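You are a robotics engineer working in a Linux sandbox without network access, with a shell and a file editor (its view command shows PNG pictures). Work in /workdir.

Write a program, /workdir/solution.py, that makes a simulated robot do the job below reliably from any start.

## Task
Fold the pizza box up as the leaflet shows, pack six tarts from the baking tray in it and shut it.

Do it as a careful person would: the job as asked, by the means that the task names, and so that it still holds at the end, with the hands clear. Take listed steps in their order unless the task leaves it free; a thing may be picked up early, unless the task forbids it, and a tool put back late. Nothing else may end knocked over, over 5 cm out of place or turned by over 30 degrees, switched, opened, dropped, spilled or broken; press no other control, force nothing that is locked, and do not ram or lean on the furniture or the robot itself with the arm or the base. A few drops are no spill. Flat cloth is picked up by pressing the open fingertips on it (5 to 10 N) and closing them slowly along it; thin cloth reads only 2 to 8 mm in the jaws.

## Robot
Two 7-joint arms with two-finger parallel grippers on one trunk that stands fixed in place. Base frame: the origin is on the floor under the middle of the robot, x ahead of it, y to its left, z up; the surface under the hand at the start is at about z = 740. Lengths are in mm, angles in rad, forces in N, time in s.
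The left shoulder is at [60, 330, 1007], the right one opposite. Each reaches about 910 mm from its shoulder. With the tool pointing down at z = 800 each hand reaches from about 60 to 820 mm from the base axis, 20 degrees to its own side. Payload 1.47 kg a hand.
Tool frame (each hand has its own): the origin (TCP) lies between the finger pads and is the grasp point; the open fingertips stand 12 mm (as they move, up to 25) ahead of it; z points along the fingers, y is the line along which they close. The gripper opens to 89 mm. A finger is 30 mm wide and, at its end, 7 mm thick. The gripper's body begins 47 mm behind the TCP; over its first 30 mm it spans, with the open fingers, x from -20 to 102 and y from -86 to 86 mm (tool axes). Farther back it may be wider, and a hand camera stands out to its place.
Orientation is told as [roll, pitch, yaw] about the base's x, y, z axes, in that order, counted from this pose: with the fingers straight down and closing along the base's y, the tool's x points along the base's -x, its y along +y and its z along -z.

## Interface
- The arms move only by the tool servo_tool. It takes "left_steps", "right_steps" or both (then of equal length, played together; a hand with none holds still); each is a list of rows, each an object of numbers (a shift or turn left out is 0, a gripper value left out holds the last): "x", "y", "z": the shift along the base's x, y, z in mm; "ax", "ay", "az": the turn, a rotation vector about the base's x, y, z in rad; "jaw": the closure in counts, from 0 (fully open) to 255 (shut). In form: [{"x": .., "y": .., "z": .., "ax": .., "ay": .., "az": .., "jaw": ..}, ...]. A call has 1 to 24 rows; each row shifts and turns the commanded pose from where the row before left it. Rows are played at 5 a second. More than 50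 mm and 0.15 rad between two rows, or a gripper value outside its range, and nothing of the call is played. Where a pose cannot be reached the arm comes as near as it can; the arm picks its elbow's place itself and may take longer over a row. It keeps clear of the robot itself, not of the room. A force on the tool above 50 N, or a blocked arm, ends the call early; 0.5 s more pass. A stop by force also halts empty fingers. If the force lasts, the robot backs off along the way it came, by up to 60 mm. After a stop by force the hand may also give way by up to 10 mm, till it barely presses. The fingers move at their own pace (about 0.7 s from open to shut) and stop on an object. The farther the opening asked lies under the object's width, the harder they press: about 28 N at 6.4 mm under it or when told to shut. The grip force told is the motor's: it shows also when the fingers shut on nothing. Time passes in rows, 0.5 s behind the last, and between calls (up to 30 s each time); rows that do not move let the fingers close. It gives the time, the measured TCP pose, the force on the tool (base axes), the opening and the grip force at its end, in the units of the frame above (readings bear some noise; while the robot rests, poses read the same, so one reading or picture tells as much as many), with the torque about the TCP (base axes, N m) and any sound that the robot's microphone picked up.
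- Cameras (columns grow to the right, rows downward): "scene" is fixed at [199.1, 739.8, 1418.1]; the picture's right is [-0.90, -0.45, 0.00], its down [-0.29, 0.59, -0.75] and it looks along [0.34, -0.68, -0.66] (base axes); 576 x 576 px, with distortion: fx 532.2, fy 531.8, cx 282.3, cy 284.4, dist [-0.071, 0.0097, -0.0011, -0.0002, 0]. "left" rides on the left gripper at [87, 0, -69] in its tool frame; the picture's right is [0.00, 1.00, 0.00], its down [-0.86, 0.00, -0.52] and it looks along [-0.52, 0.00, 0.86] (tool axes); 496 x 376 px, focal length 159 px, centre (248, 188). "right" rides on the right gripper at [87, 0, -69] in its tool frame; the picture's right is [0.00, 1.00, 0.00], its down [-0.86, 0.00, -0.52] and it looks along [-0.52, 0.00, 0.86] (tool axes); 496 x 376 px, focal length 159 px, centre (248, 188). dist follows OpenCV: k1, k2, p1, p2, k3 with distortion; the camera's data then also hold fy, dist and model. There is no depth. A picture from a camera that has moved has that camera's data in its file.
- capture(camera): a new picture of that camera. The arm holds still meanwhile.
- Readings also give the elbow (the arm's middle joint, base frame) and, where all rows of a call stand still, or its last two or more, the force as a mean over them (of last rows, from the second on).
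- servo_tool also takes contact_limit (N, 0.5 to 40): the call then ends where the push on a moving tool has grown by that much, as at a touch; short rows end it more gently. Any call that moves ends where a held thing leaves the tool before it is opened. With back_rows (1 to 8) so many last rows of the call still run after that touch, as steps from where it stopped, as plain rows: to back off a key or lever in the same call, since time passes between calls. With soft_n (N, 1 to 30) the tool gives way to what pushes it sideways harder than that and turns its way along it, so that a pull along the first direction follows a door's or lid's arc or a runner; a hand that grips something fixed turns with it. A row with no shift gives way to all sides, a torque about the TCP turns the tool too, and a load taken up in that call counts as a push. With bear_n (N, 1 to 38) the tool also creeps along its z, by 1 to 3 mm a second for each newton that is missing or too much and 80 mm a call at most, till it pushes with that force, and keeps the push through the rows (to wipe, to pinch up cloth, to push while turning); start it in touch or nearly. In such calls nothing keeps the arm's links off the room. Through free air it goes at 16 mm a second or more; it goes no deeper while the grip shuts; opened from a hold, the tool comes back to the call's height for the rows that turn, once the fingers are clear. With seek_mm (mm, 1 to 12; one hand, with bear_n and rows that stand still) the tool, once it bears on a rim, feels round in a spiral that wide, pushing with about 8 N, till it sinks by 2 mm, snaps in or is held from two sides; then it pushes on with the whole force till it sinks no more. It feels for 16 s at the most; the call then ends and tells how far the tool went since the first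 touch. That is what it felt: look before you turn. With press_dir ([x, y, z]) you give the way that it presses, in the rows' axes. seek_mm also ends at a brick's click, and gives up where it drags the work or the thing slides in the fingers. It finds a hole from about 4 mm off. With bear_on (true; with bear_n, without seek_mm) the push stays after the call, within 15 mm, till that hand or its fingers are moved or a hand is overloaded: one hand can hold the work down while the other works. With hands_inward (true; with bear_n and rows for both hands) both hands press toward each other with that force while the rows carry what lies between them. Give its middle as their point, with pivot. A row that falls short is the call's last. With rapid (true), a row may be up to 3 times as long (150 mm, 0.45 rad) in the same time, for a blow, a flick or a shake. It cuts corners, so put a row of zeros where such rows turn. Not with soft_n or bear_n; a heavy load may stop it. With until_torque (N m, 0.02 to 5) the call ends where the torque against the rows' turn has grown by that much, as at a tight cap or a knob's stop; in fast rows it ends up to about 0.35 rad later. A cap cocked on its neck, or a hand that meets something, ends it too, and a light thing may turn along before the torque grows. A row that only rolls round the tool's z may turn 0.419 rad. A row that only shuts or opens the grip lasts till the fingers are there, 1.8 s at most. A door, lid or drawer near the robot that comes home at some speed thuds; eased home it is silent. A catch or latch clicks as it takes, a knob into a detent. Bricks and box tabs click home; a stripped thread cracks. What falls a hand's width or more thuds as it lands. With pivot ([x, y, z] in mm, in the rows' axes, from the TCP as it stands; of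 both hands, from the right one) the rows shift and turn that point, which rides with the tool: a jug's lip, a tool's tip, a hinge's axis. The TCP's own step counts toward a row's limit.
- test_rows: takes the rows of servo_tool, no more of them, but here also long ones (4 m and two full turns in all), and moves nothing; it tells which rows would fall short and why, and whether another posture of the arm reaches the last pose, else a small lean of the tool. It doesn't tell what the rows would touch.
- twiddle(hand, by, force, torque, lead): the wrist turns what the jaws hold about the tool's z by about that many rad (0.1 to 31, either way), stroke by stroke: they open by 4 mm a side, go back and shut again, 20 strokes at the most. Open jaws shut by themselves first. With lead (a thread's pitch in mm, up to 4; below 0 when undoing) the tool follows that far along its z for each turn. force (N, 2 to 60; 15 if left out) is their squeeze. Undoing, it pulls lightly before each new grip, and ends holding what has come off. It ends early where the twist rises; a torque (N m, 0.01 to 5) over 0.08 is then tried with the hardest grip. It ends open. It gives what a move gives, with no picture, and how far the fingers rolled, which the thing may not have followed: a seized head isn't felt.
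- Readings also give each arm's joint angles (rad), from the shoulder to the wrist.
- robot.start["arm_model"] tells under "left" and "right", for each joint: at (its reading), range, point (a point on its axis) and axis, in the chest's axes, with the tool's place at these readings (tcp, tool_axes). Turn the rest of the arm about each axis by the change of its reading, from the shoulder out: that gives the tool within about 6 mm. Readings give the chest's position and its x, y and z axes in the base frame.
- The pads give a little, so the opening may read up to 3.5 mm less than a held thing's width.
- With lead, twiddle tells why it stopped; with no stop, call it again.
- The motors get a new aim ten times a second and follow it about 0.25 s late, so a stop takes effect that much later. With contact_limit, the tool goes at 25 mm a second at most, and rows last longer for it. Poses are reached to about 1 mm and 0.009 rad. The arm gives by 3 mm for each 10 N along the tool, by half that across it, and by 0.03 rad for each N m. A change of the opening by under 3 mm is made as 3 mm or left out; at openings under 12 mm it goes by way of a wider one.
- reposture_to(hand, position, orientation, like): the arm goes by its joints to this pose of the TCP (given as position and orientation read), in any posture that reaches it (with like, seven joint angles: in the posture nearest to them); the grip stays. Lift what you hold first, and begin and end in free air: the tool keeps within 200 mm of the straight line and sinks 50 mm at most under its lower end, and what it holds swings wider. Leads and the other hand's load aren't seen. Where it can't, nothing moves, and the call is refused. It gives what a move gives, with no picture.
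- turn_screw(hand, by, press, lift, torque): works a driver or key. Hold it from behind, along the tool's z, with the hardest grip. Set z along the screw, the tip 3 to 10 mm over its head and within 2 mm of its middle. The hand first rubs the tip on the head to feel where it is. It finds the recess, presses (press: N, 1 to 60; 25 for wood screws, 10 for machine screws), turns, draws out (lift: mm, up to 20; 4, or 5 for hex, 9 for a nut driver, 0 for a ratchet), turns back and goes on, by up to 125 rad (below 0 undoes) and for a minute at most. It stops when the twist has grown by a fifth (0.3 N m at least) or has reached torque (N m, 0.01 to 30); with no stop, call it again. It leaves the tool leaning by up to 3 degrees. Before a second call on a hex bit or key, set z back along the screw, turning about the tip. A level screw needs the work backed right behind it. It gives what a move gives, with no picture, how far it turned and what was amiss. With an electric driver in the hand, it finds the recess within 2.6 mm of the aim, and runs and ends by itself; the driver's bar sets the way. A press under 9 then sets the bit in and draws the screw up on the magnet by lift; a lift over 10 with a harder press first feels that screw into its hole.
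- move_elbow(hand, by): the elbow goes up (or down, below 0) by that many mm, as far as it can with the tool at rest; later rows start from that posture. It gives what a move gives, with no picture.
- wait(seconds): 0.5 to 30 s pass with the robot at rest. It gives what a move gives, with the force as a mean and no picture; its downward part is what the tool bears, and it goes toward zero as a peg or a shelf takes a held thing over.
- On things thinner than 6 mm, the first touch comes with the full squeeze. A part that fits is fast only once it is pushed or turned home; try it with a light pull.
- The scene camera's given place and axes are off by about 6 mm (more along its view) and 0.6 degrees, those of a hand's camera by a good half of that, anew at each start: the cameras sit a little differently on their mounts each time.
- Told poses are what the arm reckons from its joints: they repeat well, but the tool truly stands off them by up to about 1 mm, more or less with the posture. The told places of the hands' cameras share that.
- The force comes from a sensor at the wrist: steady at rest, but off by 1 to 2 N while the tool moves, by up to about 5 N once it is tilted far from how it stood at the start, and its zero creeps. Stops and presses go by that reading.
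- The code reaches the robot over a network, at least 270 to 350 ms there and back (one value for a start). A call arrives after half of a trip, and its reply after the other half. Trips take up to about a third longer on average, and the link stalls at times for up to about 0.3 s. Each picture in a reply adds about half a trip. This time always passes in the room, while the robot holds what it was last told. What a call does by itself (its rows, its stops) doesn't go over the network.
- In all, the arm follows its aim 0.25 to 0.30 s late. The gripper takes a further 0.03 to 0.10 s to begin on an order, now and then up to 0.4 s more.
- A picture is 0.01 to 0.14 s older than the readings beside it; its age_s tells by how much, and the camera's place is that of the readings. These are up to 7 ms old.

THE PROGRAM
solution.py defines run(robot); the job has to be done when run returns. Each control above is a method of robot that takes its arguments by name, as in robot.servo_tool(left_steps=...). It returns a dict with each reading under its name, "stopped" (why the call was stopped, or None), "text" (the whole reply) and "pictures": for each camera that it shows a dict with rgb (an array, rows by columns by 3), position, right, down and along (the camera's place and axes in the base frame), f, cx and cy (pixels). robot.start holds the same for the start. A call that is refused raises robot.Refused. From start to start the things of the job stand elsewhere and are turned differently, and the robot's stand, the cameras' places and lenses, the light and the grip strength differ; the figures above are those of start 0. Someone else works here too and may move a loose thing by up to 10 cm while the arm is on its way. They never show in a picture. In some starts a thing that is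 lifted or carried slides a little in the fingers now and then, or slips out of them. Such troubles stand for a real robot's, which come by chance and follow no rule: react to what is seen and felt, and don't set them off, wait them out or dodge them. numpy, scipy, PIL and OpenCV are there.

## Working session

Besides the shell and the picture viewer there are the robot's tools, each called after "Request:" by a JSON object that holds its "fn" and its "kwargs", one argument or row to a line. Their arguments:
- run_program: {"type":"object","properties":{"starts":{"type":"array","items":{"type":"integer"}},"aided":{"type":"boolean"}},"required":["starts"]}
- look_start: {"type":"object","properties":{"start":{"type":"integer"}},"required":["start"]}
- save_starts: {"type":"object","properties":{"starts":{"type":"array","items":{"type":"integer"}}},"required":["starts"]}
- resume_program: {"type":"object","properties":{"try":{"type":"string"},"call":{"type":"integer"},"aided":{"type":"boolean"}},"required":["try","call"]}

Start 0 reads:
t: 0.0
left_position: [445.5, 125.7, 1049.2]
left_orientation: [0.002, 0.0, 0.002]
left_wrist_force: [0.0, 0.0, 0.0]
left_wrist_torque: [0.0, 0.0, 0.0]
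left_width: 88.7
left_gripper_force: 0.0
left_joint angles: [0.714, -0.148, -0.209, 1.963, -0.033, 1.325, -2.627]
left_elbow: [72.8, 334.0, 1303.9]
right_position: [427.8, -295.0, 999.9]
right_orientation: [0.0, -0.002, 0.0]
right_wrist_force: [0.0, 0.0, 0.0]
right_wrist_torque: [0.0, 0.0, 0.0]
right_width: 88.7
right_gripper_force: 0.0
right_joint angles: [1.21, -0.646, -0.901, 2.276, -0.506, 1.333, -2.592]
right_elbow: [45.9, -485.1, 1261.1]
chest position: [-0.1, 0.1, 1007.0]
chest axes: [[1.0, 0.0004, 0.0], [-0.0004, 1.0, 0.0], [0.0, 0.0, 1.0]]
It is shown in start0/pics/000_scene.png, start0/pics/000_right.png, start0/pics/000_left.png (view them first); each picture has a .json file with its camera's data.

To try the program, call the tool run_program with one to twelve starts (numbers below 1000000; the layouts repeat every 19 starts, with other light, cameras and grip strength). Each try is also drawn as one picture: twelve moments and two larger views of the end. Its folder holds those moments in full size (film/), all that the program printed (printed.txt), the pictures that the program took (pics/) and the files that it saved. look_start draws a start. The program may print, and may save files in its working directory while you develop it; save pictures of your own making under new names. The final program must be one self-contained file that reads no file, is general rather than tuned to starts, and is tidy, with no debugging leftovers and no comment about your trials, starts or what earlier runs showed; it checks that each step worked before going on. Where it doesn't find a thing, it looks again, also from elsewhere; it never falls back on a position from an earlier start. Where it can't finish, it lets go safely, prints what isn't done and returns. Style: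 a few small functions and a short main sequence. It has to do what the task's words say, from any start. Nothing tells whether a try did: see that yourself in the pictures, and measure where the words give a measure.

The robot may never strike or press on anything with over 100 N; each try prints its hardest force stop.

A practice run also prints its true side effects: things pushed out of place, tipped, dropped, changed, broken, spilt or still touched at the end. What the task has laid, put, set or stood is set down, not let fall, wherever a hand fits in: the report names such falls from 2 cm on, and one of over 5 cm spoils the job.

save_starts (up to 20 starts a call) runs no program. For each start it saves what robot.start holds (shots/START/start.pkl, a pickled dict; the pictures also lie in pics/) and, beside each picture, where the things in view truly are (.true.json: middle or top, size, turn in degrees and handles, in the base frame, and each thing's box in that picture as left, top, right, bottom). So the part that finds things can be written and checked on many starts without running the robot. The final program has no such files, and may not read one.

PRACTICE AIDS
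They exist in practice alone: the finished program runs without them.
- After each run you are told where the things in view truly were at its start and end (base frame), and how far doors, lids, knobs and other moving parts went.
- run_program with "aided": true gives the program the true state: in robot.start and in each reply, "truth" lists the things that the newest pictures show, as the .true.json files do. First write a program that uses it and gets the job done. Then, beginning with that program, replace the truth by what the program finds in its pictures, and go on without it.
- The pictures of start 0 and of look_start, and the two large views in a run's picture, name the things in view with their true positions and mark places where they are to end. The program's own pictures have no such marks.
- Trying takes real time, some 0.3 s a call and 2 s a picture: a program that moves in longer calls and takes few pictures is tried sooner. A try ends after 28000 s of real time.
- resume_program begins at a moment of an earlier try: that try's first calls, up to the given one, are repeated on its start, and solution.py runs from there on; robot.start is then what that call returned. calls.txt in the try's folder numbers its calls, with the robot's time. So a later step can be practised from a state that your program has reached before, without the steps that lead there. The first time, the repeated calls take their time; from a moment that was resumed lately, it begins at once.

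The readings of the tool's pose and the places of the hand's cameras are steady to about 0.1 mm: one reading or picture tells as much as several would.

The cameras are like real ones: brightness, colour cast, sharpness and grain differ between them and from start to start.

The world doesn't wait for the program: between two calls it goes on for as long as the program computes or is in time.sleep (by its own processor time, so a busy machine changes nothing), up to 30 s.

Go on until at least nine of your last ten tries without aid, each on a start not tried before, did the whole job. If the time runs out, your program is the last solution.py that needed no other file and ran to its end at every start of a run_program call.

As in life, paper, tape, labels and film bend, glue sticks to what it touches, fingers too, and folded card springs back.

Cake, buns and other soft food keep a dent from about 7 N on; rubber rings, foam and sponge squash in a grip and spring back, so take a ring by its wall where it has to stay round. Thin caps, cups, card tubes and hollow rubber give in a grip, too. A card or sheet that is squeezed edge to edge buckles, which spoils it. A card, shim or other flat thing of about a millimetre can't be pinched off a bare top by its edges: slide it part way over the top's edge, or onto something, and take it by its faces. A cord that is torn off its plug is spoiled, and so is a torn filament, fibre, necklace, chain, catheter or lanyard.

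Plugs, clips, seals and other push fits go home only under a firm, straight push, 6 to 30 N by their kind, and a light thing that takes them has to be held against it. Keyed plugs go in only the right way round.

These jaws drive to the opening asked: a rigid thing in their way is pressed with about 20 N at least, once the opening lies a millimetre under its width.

```bash
cd /workdir; ls -laR . | head -50; cat start0/pics/*.json; nproc; free -g; python3 -c "import cv2, scipy, numpy; print(cv2.__version__, scipy.__version__, numpy.__version__)"
```

```text
.:
total 16
drwxr-xr-x  4 agent agent 4096 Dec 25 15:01 .
drwxr-xr-x 22 root  root  4096 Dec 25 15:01 ..
drwxr-xr-x  2 agent agent 4096 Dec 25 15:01 pics
drwxr-xr-x  3 agent agent 4096 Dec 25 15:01 start0

./pics:
total 8
drwxr-xr-x 2 agent agent 4096 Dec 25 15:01 .
drwxr-xr-x 4 agent agent 4096 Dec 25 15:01 ..

./start0:
total 12
drwxr-xr-x 3 agent agent 4096 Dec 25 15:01 .
drwxr-xr-x 4 agent agent 4096 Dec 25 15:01 ..
drwxr-xr-x 2 agent agent 4096 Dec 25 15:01 pics

./start0/pics:
total 1020
drwxr-xr-x 2 agent agent   4096 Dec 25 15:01 .
drwxr-xr-x 3 agent agent   4096 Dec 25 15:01 ..
-rw-r--r-- 1 agent agent    193 Jan  1  1970 000_left.json
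-rw-r--r-- 1 agent agent 266369 Jan  1  1970 000_left.png
-rw-r--r-- 1 agent agent    192 Jan  1  1970 000_right.json
-rw-r--r-- 1 agent agent 306922 Jan  1  1970 000_right.png
-rw-r--r-- 1 agent agent    276 Jan  1  1970 000_scene.json
-rw-r--r-- 1 agent agent 445281 Jan  1  1970 000_scene.png
{"position": [358.8, 125.9, 1119.1], "right": [-0.0015, 1.0, 0.0014], "down": [0.8559, 0.0006, 0.5172], "along": [0.5172, 0.0019, -0.8559], "f": 158.6, "cx": 248.0, "cy": 188.0, "age_s": 0.107}{"position": [341.0, -295.6, 1068.5], "right": [-0.0008, 1.0, 0.0008], "down": [0.8549, 0.0002, 0.5188], "along": [0.5188, 0.0011, -0.8549], "f": 158.6, "cx": 248.0, "cy": 188.0, "age_s": 0.1}{"position": [199.1, 739.8, 1418.1], "right": [-0.8951, -0.4459, 0.0], "down": [-0.2926, 0.5873, -0.7546], "along": [0.3365, -0.6755, -0.6561], "f": 532.2, "cx": 282.3, "cy": 284.4, "fy": 531.8, "dist": [-0.071, 0.0097, -0.0011, -0.0002, 0], "model": "radial", "age_s": 0.089}2
               total        used        free      shared  buff/cache   available
Mem:               3           0           3           0           0           3
Swap:              0           0           0
4.12.0 1.16.1 2.3.5
```

View /workdir/start0/pics/000_scene.png

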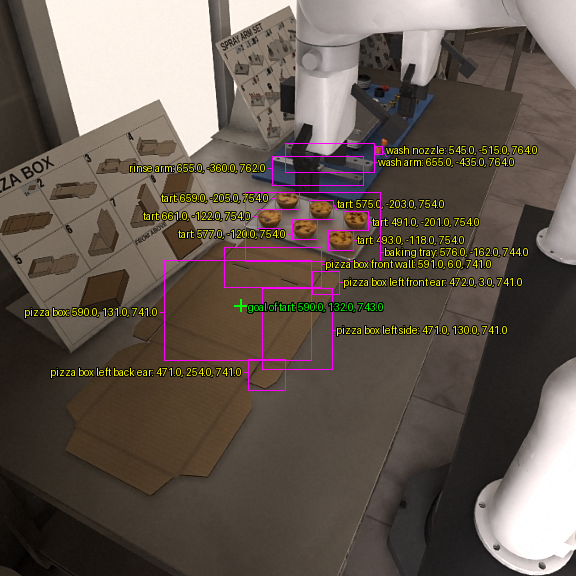

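View /workdir/start0/pics/000_left.png

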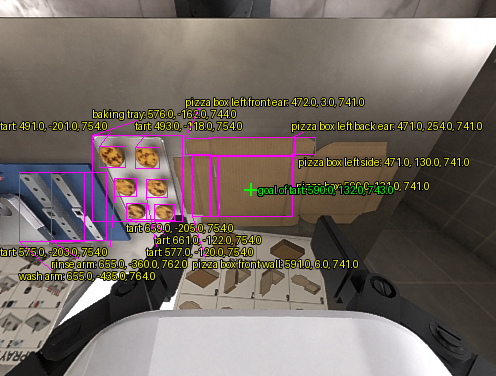

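View /workdir/start0/pics/000_right.png

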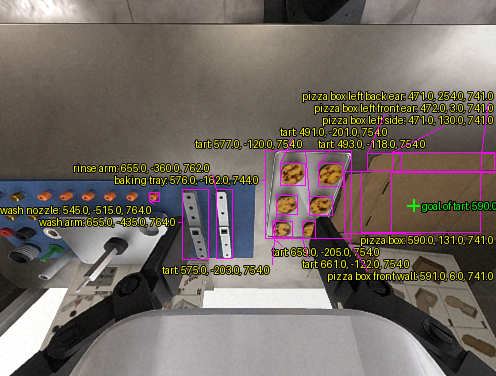

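Request:
{"fn": "save_starts", "kwargs": {
  "starts": [0,1,2,3,4,5,6,7,8,9,10,11,12,13,14,15,16,17,18]
}}

```text
shots/0: start.pkl, pics/000_scene.true.json, pics/000_right.true.json, pics/000_left.true.json
shots/1: start.pkl, pics/000_scene.true.json, pics/000_right.true.json, pics/000_left.true.json
shots/2: start.pkl, pics/000_scene.true.json, pics/000_right.true.json, pics/000_left.true.json
shots/3: start.pkl, pics/000_scene.true.json, pics/000_right.true.json, pics/000_left.true.json
shots/4: start.pkl, pics/000_scene.true.json, pics/000_right.true.json, pics/000_left.true.json
shots/5: start.pkl, pics/000_scene.true.json, pics/000_right.true.json, pics/000_left.true.json
shots/6: start.pkl, pics/000_scene.true.json, pics/000_right.true.json, pics/000_left.true.json
shots/7: start.pkl, pics/000_scene.true.json, pics/000_right.true.json, pics/000_left.true.json
shots/8: start.pkl, pics/000_scene.true.json, pics/000_right.true.json, pics/000_left.true.json
shots/9: start.pkl, pics/000_scene.true.json, pics/000_right.true.json, pics/000_left.true.json
shots/10: start.pkl, pics/000_scene.true.json, pics/000_right.true.json, pics/000_left.true.json
shots/11: start.pkl, pics/000_scene.true.json, pics/000_right.true.json, pics/000_left.true.json
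shots/12: start.pkl, pics/000_scene.true.json, pics/000_right.true.json, pics/000_left.true.json
shots/13: start.pkl, pics/000_scene.true.json, pics/000_right.true.json, pics/000_left.true.json
shots/14: start.pkl, pics/000_scene.true.json, pics/000_right.true.json, pics/000_left.true.json
shots/15: start.pkl, pics/000_scene.true.json, pics/000_right.true.json, pics/000_left.true.json
shots/16: start.pkl, pics/000_scene.true.json, pics/000_right.true.json, pics/000_left.true.json
shots/17: start.pkl, pics/000_scene.true.json, pics/000_right.true.json, pics/000_left.true.json
shots/18: start.pkl, pics/000_scene.true.json, pics/000_right.true.json, pics/000_left.true.json
```

```bash
cd /workdir; ls shots/0 shots/0/pics; cat shots/0/pics/000_scene.true.json; echo; cat shots/0/pics/000_left.true.json; echo; python3 -c "
import pickle
d=pickle.load(open('shots/0/start.pkl','rb'))
for k,v in d.items():
    if k=='pictures':
        print(k,{c:{a:(b if a!='rgb' else b.shape) for a,b in p.items()} for c,p in v.items()})
    else: print(k,v)
"
```

```text
shots/0:
pics
start.pkl

shots/0/pics:
000_left.json
000_left.png
000_left.true.json
000_right.json
000_right.png
000_right.true.json
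000_scene.json
000_scene.png
000_scene.true.json
{"time_s": 0.0, "things": [{"name": "pizza box", "centre": [590.0, 131.0, 741.0], "size": [193.0, 203.0, 3.0], "yaw": 0.0, "tilt": 0, "foot_top_z": [740.0, 743.0], "box": [164, 260, 311, 360]}, {"name": "tart", "centre": [659.0, -205.0, 754.0], "size": [52.0, 52.0, 20.0], "yaw": 14.0, "tilt": 0, "foot_top_z": [744.0, 763.0], "box": [275, 192, 299, 209]}, {"name": "pizza box inside", "top": [590.0, 132.0, 743.0], "size": [166.0, 166.0], "yaw": 0.0}, {"name": "tart", "centre": [661.0, -122.0, 754.0], "size": [52.0, 52.0, 20.0], "yaw": -43.0, "tilt": 0, "foot_top_z": [744.0, 763.0], "box": [257, 209, 281, 228]}, {"name": "tart", "centre": [493.0, -118.0, 754.0], "size": [52.0, 52.0, 20.0], "yaw": 89.0, "tilt": 0, "foot_top_z": [744.0, 763.0], "box": [328, 230, 353, 250]}, {"name": "tart", "centre": [577.0, -120.0, 754.0], "size": [52.0, 52.0, 20.0], "yaw": -157.0, "tilt": 0, "foot_top_z": [744.0, 763.0], "box": [292, 219, 317, 239]}, {"name": "tart", "centre": [491.0, -201.0, 754.0], "size": [52.0, 52.0, 20.0], "yaw": 146.0, "tilt": 0, "foot_top_z": [744.0, 763.0], "box": [343, 211, 368, 230]}, {"name": "tart", "centre": [575.0, -203.0, 754.0], "size": [52.0, 52.0, 20.0], "yaw": -100.0, "tilt": 0, "foot_top_z": [744.0, 763.0], "box": [309, 200, 333, 219]}, {"name": "pizza box left side", "centre": [471.0, 130.0, 741.0], "moves": "turns", "axis": [0.0, 1.0, 0.0], "pivot": [494.0, 130.0, 741.0], "now": 0.0, "shut_open": [90.0, 0.0], "box": [262, 288, 332, 369]}, {"name": "baking tray", "centre": [576.0, -162.0, 744.0], "size": [165.0, 260.0, 8.0], "yaw": 89.0, "tilt": 0, "foot_top_z": [740.0, 748.0], "box": [245, 192, 380, 261]}, {"name": "pizza box left front ear", "centre": [472.0, 3.0, 741.0], "handles": [[481.0, -19.0, 741.0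]], "moves": "turns", "axis": [-1.0, 0.0, 0.0], "pivot": [471.0, 32.0, 741.0], "now": -0.0, "shut_open": [90.0, 0.0], "box": [312, 271, 339, 294]}, {"name": "pizza box left back ear", "centre": [471.0, 254.0, 741.0], "handles": [[480.0, 273.0, 741.0]], "moves": "turns", "axis": [1.0, 0.0, 0.0], "pivot": [470.0, 228.0, 741.0], "now": 0.0, "shut_open": [90.0, 0.0], "box": [248, 359, 285, 390]}, {"name": "rinse arm", "centre": [655.0, -360.0, 762.0], "size": [240.0, 24.0, 20.0], "yaw": 0.0, "tilt": 0, "foot_top_z": [752.0, 772.0], "box": [272, 156, 363, 185]}, {"name": "wash nozzle", "centre": [545.0, -515.0, 764.0], "size": [16.0, 16.0, 23.0], "yaw": -90.0, "tilt": 0, "foot_top_z": [753.0, 776.0], "box": [375, 146, 382, 154]}, {"name": "wash arm", "centre": [655.0, -435.0, 764.0], "size": [240.0, 30.0, 24.0], "yaw": 0.0, "tilt": 0, "foot_top_z": [752.0, 776.0], "box": [285, 143, 374, 172]}, {"name": "pizza box front wall", "centre": [591.0, 6.0, 741.0], "moves": "turns", "axis": [-1.0, 0.0, 0.0], "pivot": [591.0, 29.0, 741.0], "now": -0.0, "shut_open": [90.0, 0.0], "box": [224, 247, 321, 287]}]}
{"time_s": 0.0, "things": [{"name": "pizza box", "centre": [590.0, 131.0, 741.0], "size": [193.0, 203.0, 3.0], "yaw": 0.0, "tilt": 0, "foot_top_z": [740.0, 743.0], "box": [210, 155, 292, 216]}, {"name": "tart", "centre": [659.0, -205.0, 754.0], "size": [52.0, 52.0, 20.0], "yaw": 14.0, "tilt": 0, "foot_top_z": [744.0, 763.0], "box": [126, 203, 146, 219]}, {"name": "pizza box inside", "top": [590.0, 132.0, 743.0], "size": [166.0, 166.0], "yaw": 0.0}, {"name": "tart", "centre": [661.0, -122.0, 754.0], "size": [52.0, 52.0, 20.0], "yaw": -43.0, "tilt": 0, "foot_top_z": [744.0, 763.0], "box": [154, 204, 174, 220]}, {"name": "tart", "centre": [493.0, -118.0, 754.0], "size": [52.0, 52.0, 20.0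], "yaw": 89.0, "tilt": 0, "foot_top_z": [744.0, 763.0], "box": [135, 147, 159, 168]}, {"name": "tart", "centre": [577.0, -120.0, 754.0], "size": [52.0, 52.0, 20.0], "yaw": -157.0, "tilt": 0, "foot_top_z": [744.0, 763.0], "box": [146, 179, 167, 197]}, {"name": "tart", "centre": [491.0, -201.0, 754.0], "size": [52.0, 52.0, 20.0], "yaw": 146.0, "tilt": 0, "foot_top_z": [744.0, 763.0], "box": [99, 146, 125, 167]}, {"name": "tart", "centre": [575.0, -203.0, 754.0], "size": [52.0, 52.0, 20.0], "yaw": -100.0, "tilt": 0, "foot_top_z": [744.0, 763.0], "box": [114, 178, 136, 196]}, {"name": "pizza box left side", "centre": [471.0, 130.0, 741.0], "moves": "turns", "axis": [0.0, 1.0, 0.0], "pivot": [494.0, 130.0, 741.0], "now": 0.0, "shut_open": [90.0, 0.0], "box": [209, 137, 294, 156]}, {"name": "baking tray", "centre": [576.0, -162.0, 744.0], "size": [165.0, 260.0, 8.0], "yaw": 89.0, "tilt": 0, "foot_top_z": [740.0, 748.0], "box": [92, 135, 182, 221]}, {"name": "pizza box left front ear", "centre": [472.0, 3.0, 741.0], "handles": [[481.0, -19.0, 741.0]], "moves": "turns", "axis": [-1.0, 0.0, 0.0], "pivot": [471.0, 32.0, 741.0], "now": -0.0, "shut_open": [90.0, 0.0], "box": [185, 138, 211, 154]}, {"name": "pizza box left back ear", "centre": [471.0, 254.0, 741.0], "handles": [[480.0, 273.0, 741.0]], "moves": "turns", "axis": [1.0, 0.0, 0.0], "pivot": [470.0, 228.0, 741.0], "now": 0.0, "shut_open": [90.0, 0.0], "box": [291, 137, 315, 154]}, {"name": "rinse arm", "centre": [655.0, -360.0, 762.0], "size": [240.0, 24.0, 20.0], "yaw": 0.0, "tilt": 0, "foot_top_z": [752.0, 772.0], "box": [51, 172, 106, 240]}, {"name": "wash nozzle", "centre": [545.0, -515.0, 764.0], "size": [16.0, 16.0, 23.0], "yaw": -90.0, "tilt": 0, "foot_top_z": [753.0, 776.0]}, {"name": "wash arm", "centre": [655.0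, -435.0, 764.0], "size": [240.0, 30.0, 24.0], "yaw": 0.0, "tilt": 0, "foot_top_z": [752.0, 776.0], "box": [19, 172, 84, 241]}, {"name": "pizza box front wall", "centre": [591.0, 6.0, 741.0], "moves": "turns", "axis": [-1.0, 0.0, 0.0], "pivot": [591.0, 29.0, 741.0], "now": -0.0, "shut_open": [90.0, 0.0], "box": [192, 155, 218, 216]}]}
stopped None
text t: 0.0
left_position: [445.5, 125.7, 1049.2]
left_orientation: [0.002, 0.0, 0.002]
left_wrist_force: [0.0, 0.0, 0.0]
left_wrist_torque: [0.0, 0.0, 0.0]
left_width: 88.7
left_gripper_force: 0.0
left_joint angles: [0.714, -0.148, -0.209, 1.963, -0.033, 1.325, -2.627]
left_elbow: [72.8, 334.0, 1303.9]
right_position: [427.8, -295.0, 999.9]
right_orientation: [0.0, -0.002, 0.0]
right_wrist_force: [0.0, 0.0, 0.0]
right_wrist_torque: [0.0, 0.0, 0.0]
right_width: 88.7
right_gripper_force: 0.0
right_joint angles: [1.21, -0.646, -0.901, 2.276, -0.506, 1.333, -2.592]
right_elbow: [45.9, -485.1, 1261.1]
chest position: [-0.1, 0.1, 1007.0]
chest axes: [[1.0, 0.0004, 0.0], [-0.0004, 1.0, 0.0], [0.0, 0.0, 1.0]]
t 0.0
left_position [445.5, 125.7, 1049.2]
left_orientation [0.002, 0.0, 0.002]
left_wrist_force [0.0, 0.0, 0.0]
left_wrist_torque [0.0, 0.0, 0.0]
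left_width 88.7
left_gripper_force 0.0
left_joint angles [0.714, -0.148, -0.209, 1.963, -0.033, 1.325, -2.627]
left_elbow [72.8, 334.0, 1303.9]
right_position [427.8, -295.0, 999.9]
right_orientation [0.0, -0.002, 0.0]
right_wrist_force [0.0, 0.0, 0.0]
right_wrist_torque [0.0, 0.0, 0.0]
right_width 88.7
right_gripper_force 0.0
right_joint angles [1.21, -0.646, -0.901, 2.276, -0.506, 1.333, -2.592]
right_elbow [45.9, -485.1, 1261.1]
chest position [-0.1, 0.1, 1007.0]
chest axes [[1.0, 0.0004, 0.0], [-0.0004, 1.0, 0.0], [0.0, 0.0, 1.0]]
pictures {'scene': {'position': array([ 199.1,  739.8, 1418.1]), 'right': array([-0.8951, -0.4459,  0.    ]), 'down': array([-0.2926,  0.5873, -0.7546]), 'along': array([ 0.3365, -0.6755, -0.6561]), 'f': 532.2, 'cx': 282.3, 'cy': 284.4, 'fy': 531.8, 'dist': array([-0.071 ,  0.0097, -0.0011, -0.0002,  0.    ]), 'model': 'radial', 'age_s': 0.089, 'rgb': (576, 576, 3)}, 'right': {'position': array([ 341. , -295.6, 1068.5]), 'right': array([-8.e-04,  1.e+00,  8.e-04]), 'down': array([8.549e-01, 2.000e-04, 5.188e-01]), 'along': array([ 0.5188,  0.0011, -0.8549]), 'f': 158.6, 'cx': 248.0, 'cy': 188.0, 'age_s': 0.1, 'rgb': (376, 496, 3)}, 'left': {'position': array([ 358.8,  125.9, 1119.1]), 'right': array([-0.0015,  1.    ,  0.0014]), 'down': array([8.559e-01, 6.000e-04, 5.172e-01]), 'along': array([ 0.5172,  0.0019, -0.8559]), 'f': 158.6, 'cx': 248.0, 'cy': 188.0, 'age_s': 0.107, 'rgb': (376, 496, 3)}}
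arm_model {'left': {'at': [0.71454, -0.14905, -0.21014, 1.9628, -0.03246, 1.3254, -2.62585], 'range': [[-3.05433, 3.05433], [-2.02458, 2.05949], [-3.05433, 3.05433], [-0.05236, 3.15905], [-3.05433, 3.05433], [-1.65806, 3.10669], [-3.05433, 3.05433]], 'point': [[60.0, 330.0, 0.0], [60.0, 330.0, 0.0], [27.1, 358.5, 289.8], [72.7, 333.5, 297.4], [379.5, 162.9, 289.0], [379.5, 162.9, 289.0], [445.6, 125.6, 192.0]], 'axis': [[0.0, 0.0, -1.0], [0.6553, 0.7554, 0.0], [0.1121, -0.0973, -0.9889], [0.485, 0.874, -0.031], [-0.8444, 0.4772, 0.2437], [0.4921, 0.8705, 0.0006], [0.0004, -0.0009, 1.0]], 'slides': [False, False, False, False, False, False, False], 'tcp': [445.6, 125.8, 42.2], 'tool_axes': [[-1.0, -0.0011, 0.0004], [-0.0011, 1.0, 0.0009], [-0.0004, 0.0009, -1.0]]}, 'right': {'at': [1.20986, -0.64577, -0.90059, 2.27643, -0.50702, 1.33413, -2.59251], 'range': [[-3.05433, 3.05433], [-2.02458, 2.05949], [-3.05433, 3.05433], [-0.05236, 3.15905], [-3.05433, 3.05433], [-1.65806, 3.10669], [-3.05433, 3.05433]], 'point': [[60.0, -330.0, 0.0], [60.0, -330.0, 0.0], [-2.3, -495.0, 234.0], [45.4, -485.1, 253.6], [362.6, -335.1, 239.6], [362.6, -335.1, 239.6], [427.5, -295.3, 142.7]], 'axis': [[0.0, 0.0, 1.0], [-0.9356, 0.3531, 0.0], [-0.2125, -0.5631, 0.7986], [-0.3601, 0.8049, 0.4717], [0.8293, 0.5077, -0.2334], [-0.5222, 0.8528, -0.0005], [0.0012, 0.0002, -1.0]], 'slides': [False, False, False, False, False, False, False], 'tcp': [427.7, -295.3, -7.1], 'tool_axes': [[-1.0, -0.0003, -0.0012], [-0.0003, 1.0, 0.0002], [0.0012, 0.0002, -1.0]]}}
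```

```bash
cd /workdir; mkdir -p tmp; python3 -c "
from PIL import Image
for part,rng in enumerate([range(0,9),range(9,19)]):
    n=len(rng)
    W=Image.new('RGB',(576*3,576*((n+2)//3)))
    for i,s in enumerate(rng):
        W.paste(Image.open(f'shots/{s}/pics/000_scene.png'),(576*(i%3),576*(i//3)))
    W.save(f'tmp/scenes{part}.png')
"
```

```text
(no output)
```

View /workdir/tmp/scenes0.png

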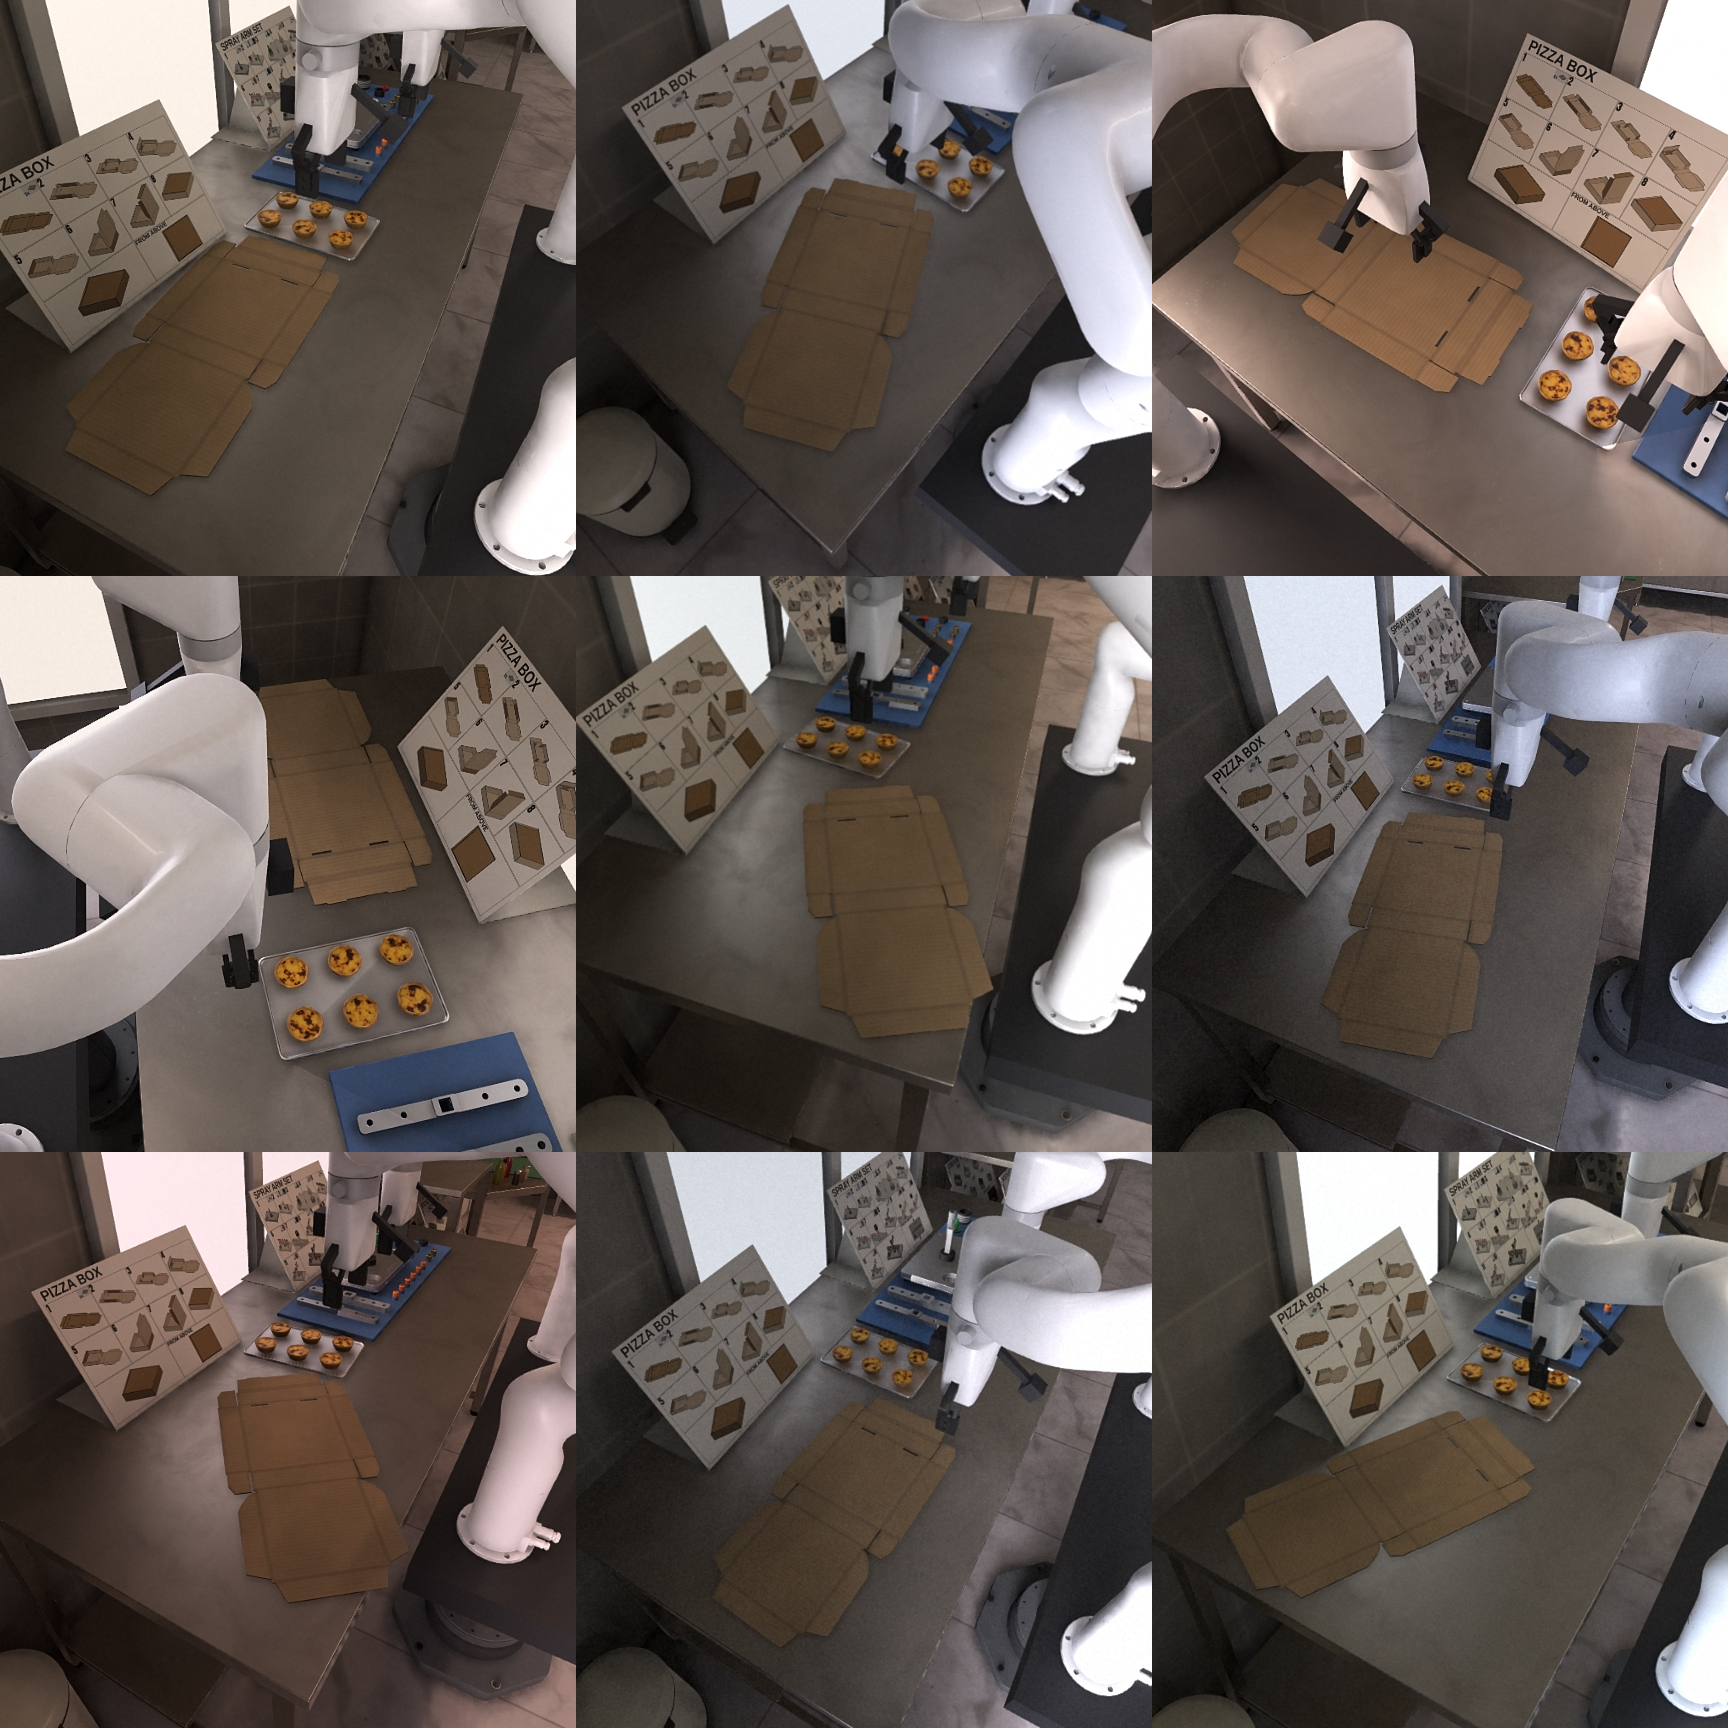

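```bash
cd /workdir; python3 -c "
import json,pickle
for s in range(19):
    T={}
    tarts=[]
    for c in ['scene','left','right']:
        for t in json.load(open(f'shots/{s}/pics/000_{c}.true.json'))['things']:
            if t['name']=='tart':
                if t['centre'] not in [a[0] for a in tarts]: tarts.append((t['centre'],t['size']))
            else: T[t['name']]=t
    d=pickle.load(open(f'shots/{s}/start.pkl','rb'))
    b=T['pizza box']; tr=T['baking tray']
    print(s,'box',b['centre'],b['size'],b['yaw'],'tray',tr['centre'],tr['size'],tr['yaw'],len(tarts),tarts[0][1],d['left_position'],d['right_position'], d['chest position'])
    print('    ',[k for k in T if 'pizza' not in k and 'tray' not in k], [k[10:] for k in T if 'pizza box ' in k])
"
```

```text
0 box [590.0, 131.0, 741.0] [193.0, 203.0, 3.0] 0.0 tray [576.0, -162.0, 744.0] [165.0, 260.0, 8.0] 89.0 6 [52.0, 52.0, 20.0] [445.5, 125.7, 1049.2] [427.8, -295.0, 999.9] [-0.1, 0.1, 1007.0]
     ['rinse arm', 'wash nozzle', 'wash arm'] ['inside', 'left side', 'left front ear', 'left back ear', 'front wall']
1 box [528.0, 202.0, 741.0] [193.0, 203.0, 3.0] 25.0 tray [550.0, -118.0, 744.0] [165.0, 260.0, 8.0] 91.0 6 [52.0, 52.0, 20.0] [434.6, 159.4, 1034.5] [425.1, -184.7, 1023.1] [-0.2, 0.0, 1007.0]
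     ['rinse arm'] ['inside', 'left side', 'left back ear', 'left front ear', 'back wall', 'front wall', 'wall top']Traceback (most recent call last):
  File "<string>", line 12, in <module>
    b=T['pizza box']; tr=T['baking tray']
                         ~^^^^^^^^^^^^^^^
KeyError: 'baking tray'
```

```bash
cd /workdir; python3 -c "
import json,pickle
ALL={}
for s in range(19):
    T={}
    tarts=[]
    for c in ['scene','left','right']:
        for t in json.load(open(f'shots/{s}/pics/000_{c}.true.json'))['things']:
            if t['name']=='tart':
                if t['centre'] not in [a[0] for a in tarts]: tarts.append((t['centre'],t['size']))
            else: T[t['name']]=t
    d=pickle.load(open(f'shots/{s}/start.pkl','rb'))
    b=T['pizza box']; tr=T.get('baking tray',{})
    print(s,'box',b['centre'],b['size'],b['yaw'],'tray',tr.get('centre'),tr.get('size'),tr.get('yaw'),len(tarts),tarts[0][1],d['left_position'],d['right_position'], d['pictures']['scene']['position'])
    import numpy as np
    y=np.radians(b['yaw']); R=np.array([[np.cos(y),np.sin(y),0],[-np.sin(y),np.cos(y),0],[0,0,1]])
    for k,t in T.items():
        if k.startswith('pizza box ') and 'pivot' in t:
            ALL.setdefault(k,[]).append((R@(np.array(t['centre'])-b['centre']),R@(np.array(t['pivot'])-b['centre']),R@np.array(t['axis']),t['shut_open'],t['now'],[R@(np.array(h)-b['centre']) for h in t.get('handles',[])]))
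        elif not k.startswith('pizza box'): ALL.setdefault('other:'+k,[]).append(t.get('centre'))
np.set_printoptions(precision=1,suppress=True)
for k,v in ALL.items():
    if k.startswith('other'): print(k,len(v)); continue
    print(k,len(v),'c',np.mean([a[0] for a in v],0),'piv',np.mean([a[1] for a in v],0),np.std([a[1] for a in v],0),'ax',np.mean([a[2] for a in v],0),v[0][3],v[0][4],np.mean([a[5][0] for a in v],0) if v[0][5] else '')
"
```

```text
0 box [590.0, 131.0, 741.0] [193.0, 203.0, 3.0] 0.0 tray [576.0, -162.0, 744.0] [165.0, 260.0, 8.0] 89.0 6 [52.0, 52.0, 20.0] [445.5, 125.7, 1049.2] [427.8, -295.0, 999.9] [ 199.1  739.8 1418.1]
1 box [528.0, 202.0, 741.0] [193.0, 203.0, 3.0] 25.0 tray [550.0, -118.0, 744.0] [165.0, 260.0, 8.0] 91.0 6 [52.0, 52.0, 20.0] [434.6, 159.4, 1034.5] [425.1, -184.7, 1023.1] [ 112.2  669.2 1600.4]
2 box [503.0, 220.0, 741.0] [193.0, 203.0, 3.0] 5.0 tray None None None 6 [52.0, 52.0, 20.0] [427.2, 178.9, 1018.9] [426.7, -179.9, 1047.1] [  90.4 -150.4 1608.3]
3 box [647.0, 189.0, 741.0] [193.0, 203.0, 3.0] 1.0 tray [579.0, -167.0, 744.0] [165.0, 260.0, 8.0] 92.0 6 [52.0, 52.0, 20.0] [442.3, 136.5, 1010.3] [414.1, -206.5, 1071.5] [ 414.4 -470.5 1571.9]
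4 box [428.0, 122.0, 741.0] [193.0, 203.0, 3.0] 25.0 tray None None None 6 [52.0, 52.0, 20.0] [437.9, 149.4, 1067.2] [385.1, -257.1, 1082.6] [ 212.7  849.7 1452.4]
5 box [607.0, 254.0, 741.0] [193.0, 203.0, 3.0] 11.0 tray None None None 6 [52.0, 52.0, 20.0] [460.4, 271.3, 1014.3] [422.1, -188.5, 1059.8] [ 336.8  881.  1491. ]
6 box [474.0, 272.0, 742.0] [193.0, 203.0, 3.0] 39.0 tray [598.0, -14.0, 744.0] [165.0, 260.0, 8.0] 95.0 6 [52.0, 52.0, 20.0] [403.2, 227.2, 1045.2] [446.4, -123.4, 1003.2] [  99.3  969.1 1414.3]
7 box [576.0, 196.0, 741.0] [193.0, 203.0, 3.0] -3.0 tray [711.0, -121.0, 744.0] [165.0, 260.0, 8.0] 89.0 6 [52.0, 52.0, 20.0] [416.1, 202.6, 1036.0] [474.2, -215.5, 987.1] [ 302.4  717.  1572.5]
8 box [637.0, 188.0, 741.0] [193.0, 203.0, 3.0] -27.0 tray [626.0, -164.0, 744.0] [165.0, 260.0, 8.0] 87.0 6 [52.0, 52.0, 20.0] [453.5, 91.3, 1024.4] [437.4, -228.7, 1062.6] [ 122.4  992.8 1752.5]
9 box [586.0, 153.0, 741.0] [193.0, 203.0, 3.0] 3.0 tray None None None 6 [52.0, 52.0, 20.0] [436.1, 155.8, 1059.7] [388.9, -251.1, 1054.4] [ 396.6  730.9 1571.8]
10 box [570.0, 161.0, 741.0] [193.0, 203.0, 3.0] 29.0 tray [656.0, -143.0, 744.0] [165.0, 260.0, 8.0] 102.0 6 [52.0, 52.0, 20.0] [427.1, 178.3, 1019.1] [540.4, -217.2, 984.4] [ 113.2  836.6 1333.1]
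11 box [595.0, 336.0, 741.0] [193.0, 203.0, 3.0] -16.0 tray None None None 6 [52.0, 52.0, 20.0] [468.0, 357.4, 972.9] [447.3, -119.1, 999.0] [-152.3  997.4 2246.2]
12 box [556.0, 210.0, 741.0] [193.0, 203.0, 3.0] -12.0 tray [566.0, -117.0, 744.0] [165.0, 260.0, 8.0] 86.0 6 [52.0, 52.0, 20.0] [440.4, 142.5, 1050.1] [416.0, -202.5, 1040.5] [ -88.3  957.2 1716.5]
13 box [558.0, 257.0, 741.0] [193.0, 203.0, 3.0] 8.0 tray None None None 6 [52.0, 52.0, 20.0] [461.4, 278.1, 1040.8] [436.2, -155.5, 1046.4] [ 359.3 1002.7 1367.7]
14 box [558.0, 186.0, 741.0] [193.0, 203.0, 3.0] -12.0 tray None None None 6 [52.0, 52.0, 20.0] [441.9, 136.9, 980.4] [417.5, -200.5, 1053.5] [ 115.8  860.3 1320.3]
15 box [562.0, 205.0, 741.0] [193.0, 203.0, 3.0] -23.0 tray None None None 6 [52.0, 52.0, 20.0] [457.5, 176.3, 975.4] [412.4, -209.1, 1037.5] [ 132.2  834.4 1372.3]
16 box [528.0, 144.0, 741.0] [193.0, 203.0, 3.0] -20.0 tray [590.0, -170.0, 744.0] [165.0, 260.0, 8.0] 93.0 6 [52.0, 52.0, 20.0] [380.8, 92.8, 1070.6] [585.6, -304.7, 988.8] [ 112.4  774.5 1363.6]
17 box [575.0, 205.0, 741.0] [193.0, 203.0, 3.0] -23.0 tray [582.0, -115.0, 744.0] [165.0, 260.0, 8.0] 92.0 6 [52.0, 52.0, 20.0] [431.4, 167.2, 1020.0] [410.9, -212.1, 1020.8] [ 220.1  840.9 1410.8]
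18 box [562.0, 315.0, 741.0] [193.0, 203.0, 3.0] -16.0 tray [563.0, -59.0, 744.0] [165.0, 260.0, 8.0] 86.0 6 [52.0, 52.0, 20.0] [424.7, 184.4, 1080.1] [473.6, -200.7, 989.1] [  -7.2 1036.4 1771.5]
pizza box left side 18 c [-119.3    0.2    0. ] piv [-96.5   0.2   0. ] [0.4 0.7 0. ] ax [0. 1. 0.] [90.0, 0.0] 0.0 
other:baking tray 11
pizza box left front ear 18 c [-119.2 -126.5    0. ] piv [-120.  -98.    0.] [0.6 0.8 0. ] ax [-1.  0.  0.] [90.0, 0.0] -0.0 [-110.1 -148.9    0. ]
pizza box left back ear 16 c [-118.8  123.9    0. ] piv [-119.8   98.5    0. ] [0.7 0.8 0. ] ax [ 1. -0.  0.] [90.0, 0.0] 0.0 [-109.7  143.    -0.1]
other:rinse arm 11
other:wash nozzle 4
other:wash arm 5
pizza box front wall 17 c [  -0.2 -124.3   -0.1] piv [  -0.2 -101.5    0. ] [0.6 0.4 0. ] ax [-1.  0.  0.] [90.0, 0.0] -0.0 
pizza box back wall 12 c [  0.  124.3  -0.1] piv [  0.1 101.8  -0.1] [0.7 0.5 0.3] ax [ 1. -0.  0.] [90.0, 0.0] -0.0 
pizza box wall top 14 c [  -0.3 -150.2    0. ] piv [  -0.4 -146.4    0. ] [0.7 0.3 0. ] ax [-1.  0.  0.] [90.0, 0.0] 0.0 
pizza box inner wall 11 c [  -0.7 -175.4    0. ] piv [  -0.6 -153.4    0. ] [1.  0.3 0. ] ax [-1.  0.  0.] [90.0, 0.0] 0.0 [  -0.8 -189.7    0. ]
pizza box right side 3 c [119.2  -0.1   0. ] piv [96.3 -0.6  0. ] [0.3 0.3 0. ] ax [-0. -1.  0.] [90.0, 0.0] 0.0 
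pizza box right back ear 1 c [119.2 123.2   0. ] piv [119.5  97.7   0. ] [0. 0. 0.] ax [ 1. -0.  0.] [90.0, 0.0] 0.0 [114.7 141.8   0. ]
pizza box right front ear 4 c [ 118.8 -127.3    0. ] piv [119.2 -99.    0. ] [0.5 0.5 0. ] ax [-1.  0.  0.] [90.0, 0.0] -0.0 [ 114.3 -149.6    0. ]
pizza box left lid wing 4 c [-109.1  246.9    0. ] piv [-91.4 243.7   0. ] [1.4 0.5 0. ] ax [0. 1. 0.] [90.0, 0.0] 0.0 [-120.6  256.8    0. ]
pizza box lid 1 c [ -0.5 243.6   0. ] piv [ -1.  146.9   0. ] [0. 0. 0.] ax [ 1. -0.  0.] [90.0, 0.0] 0.0 
```

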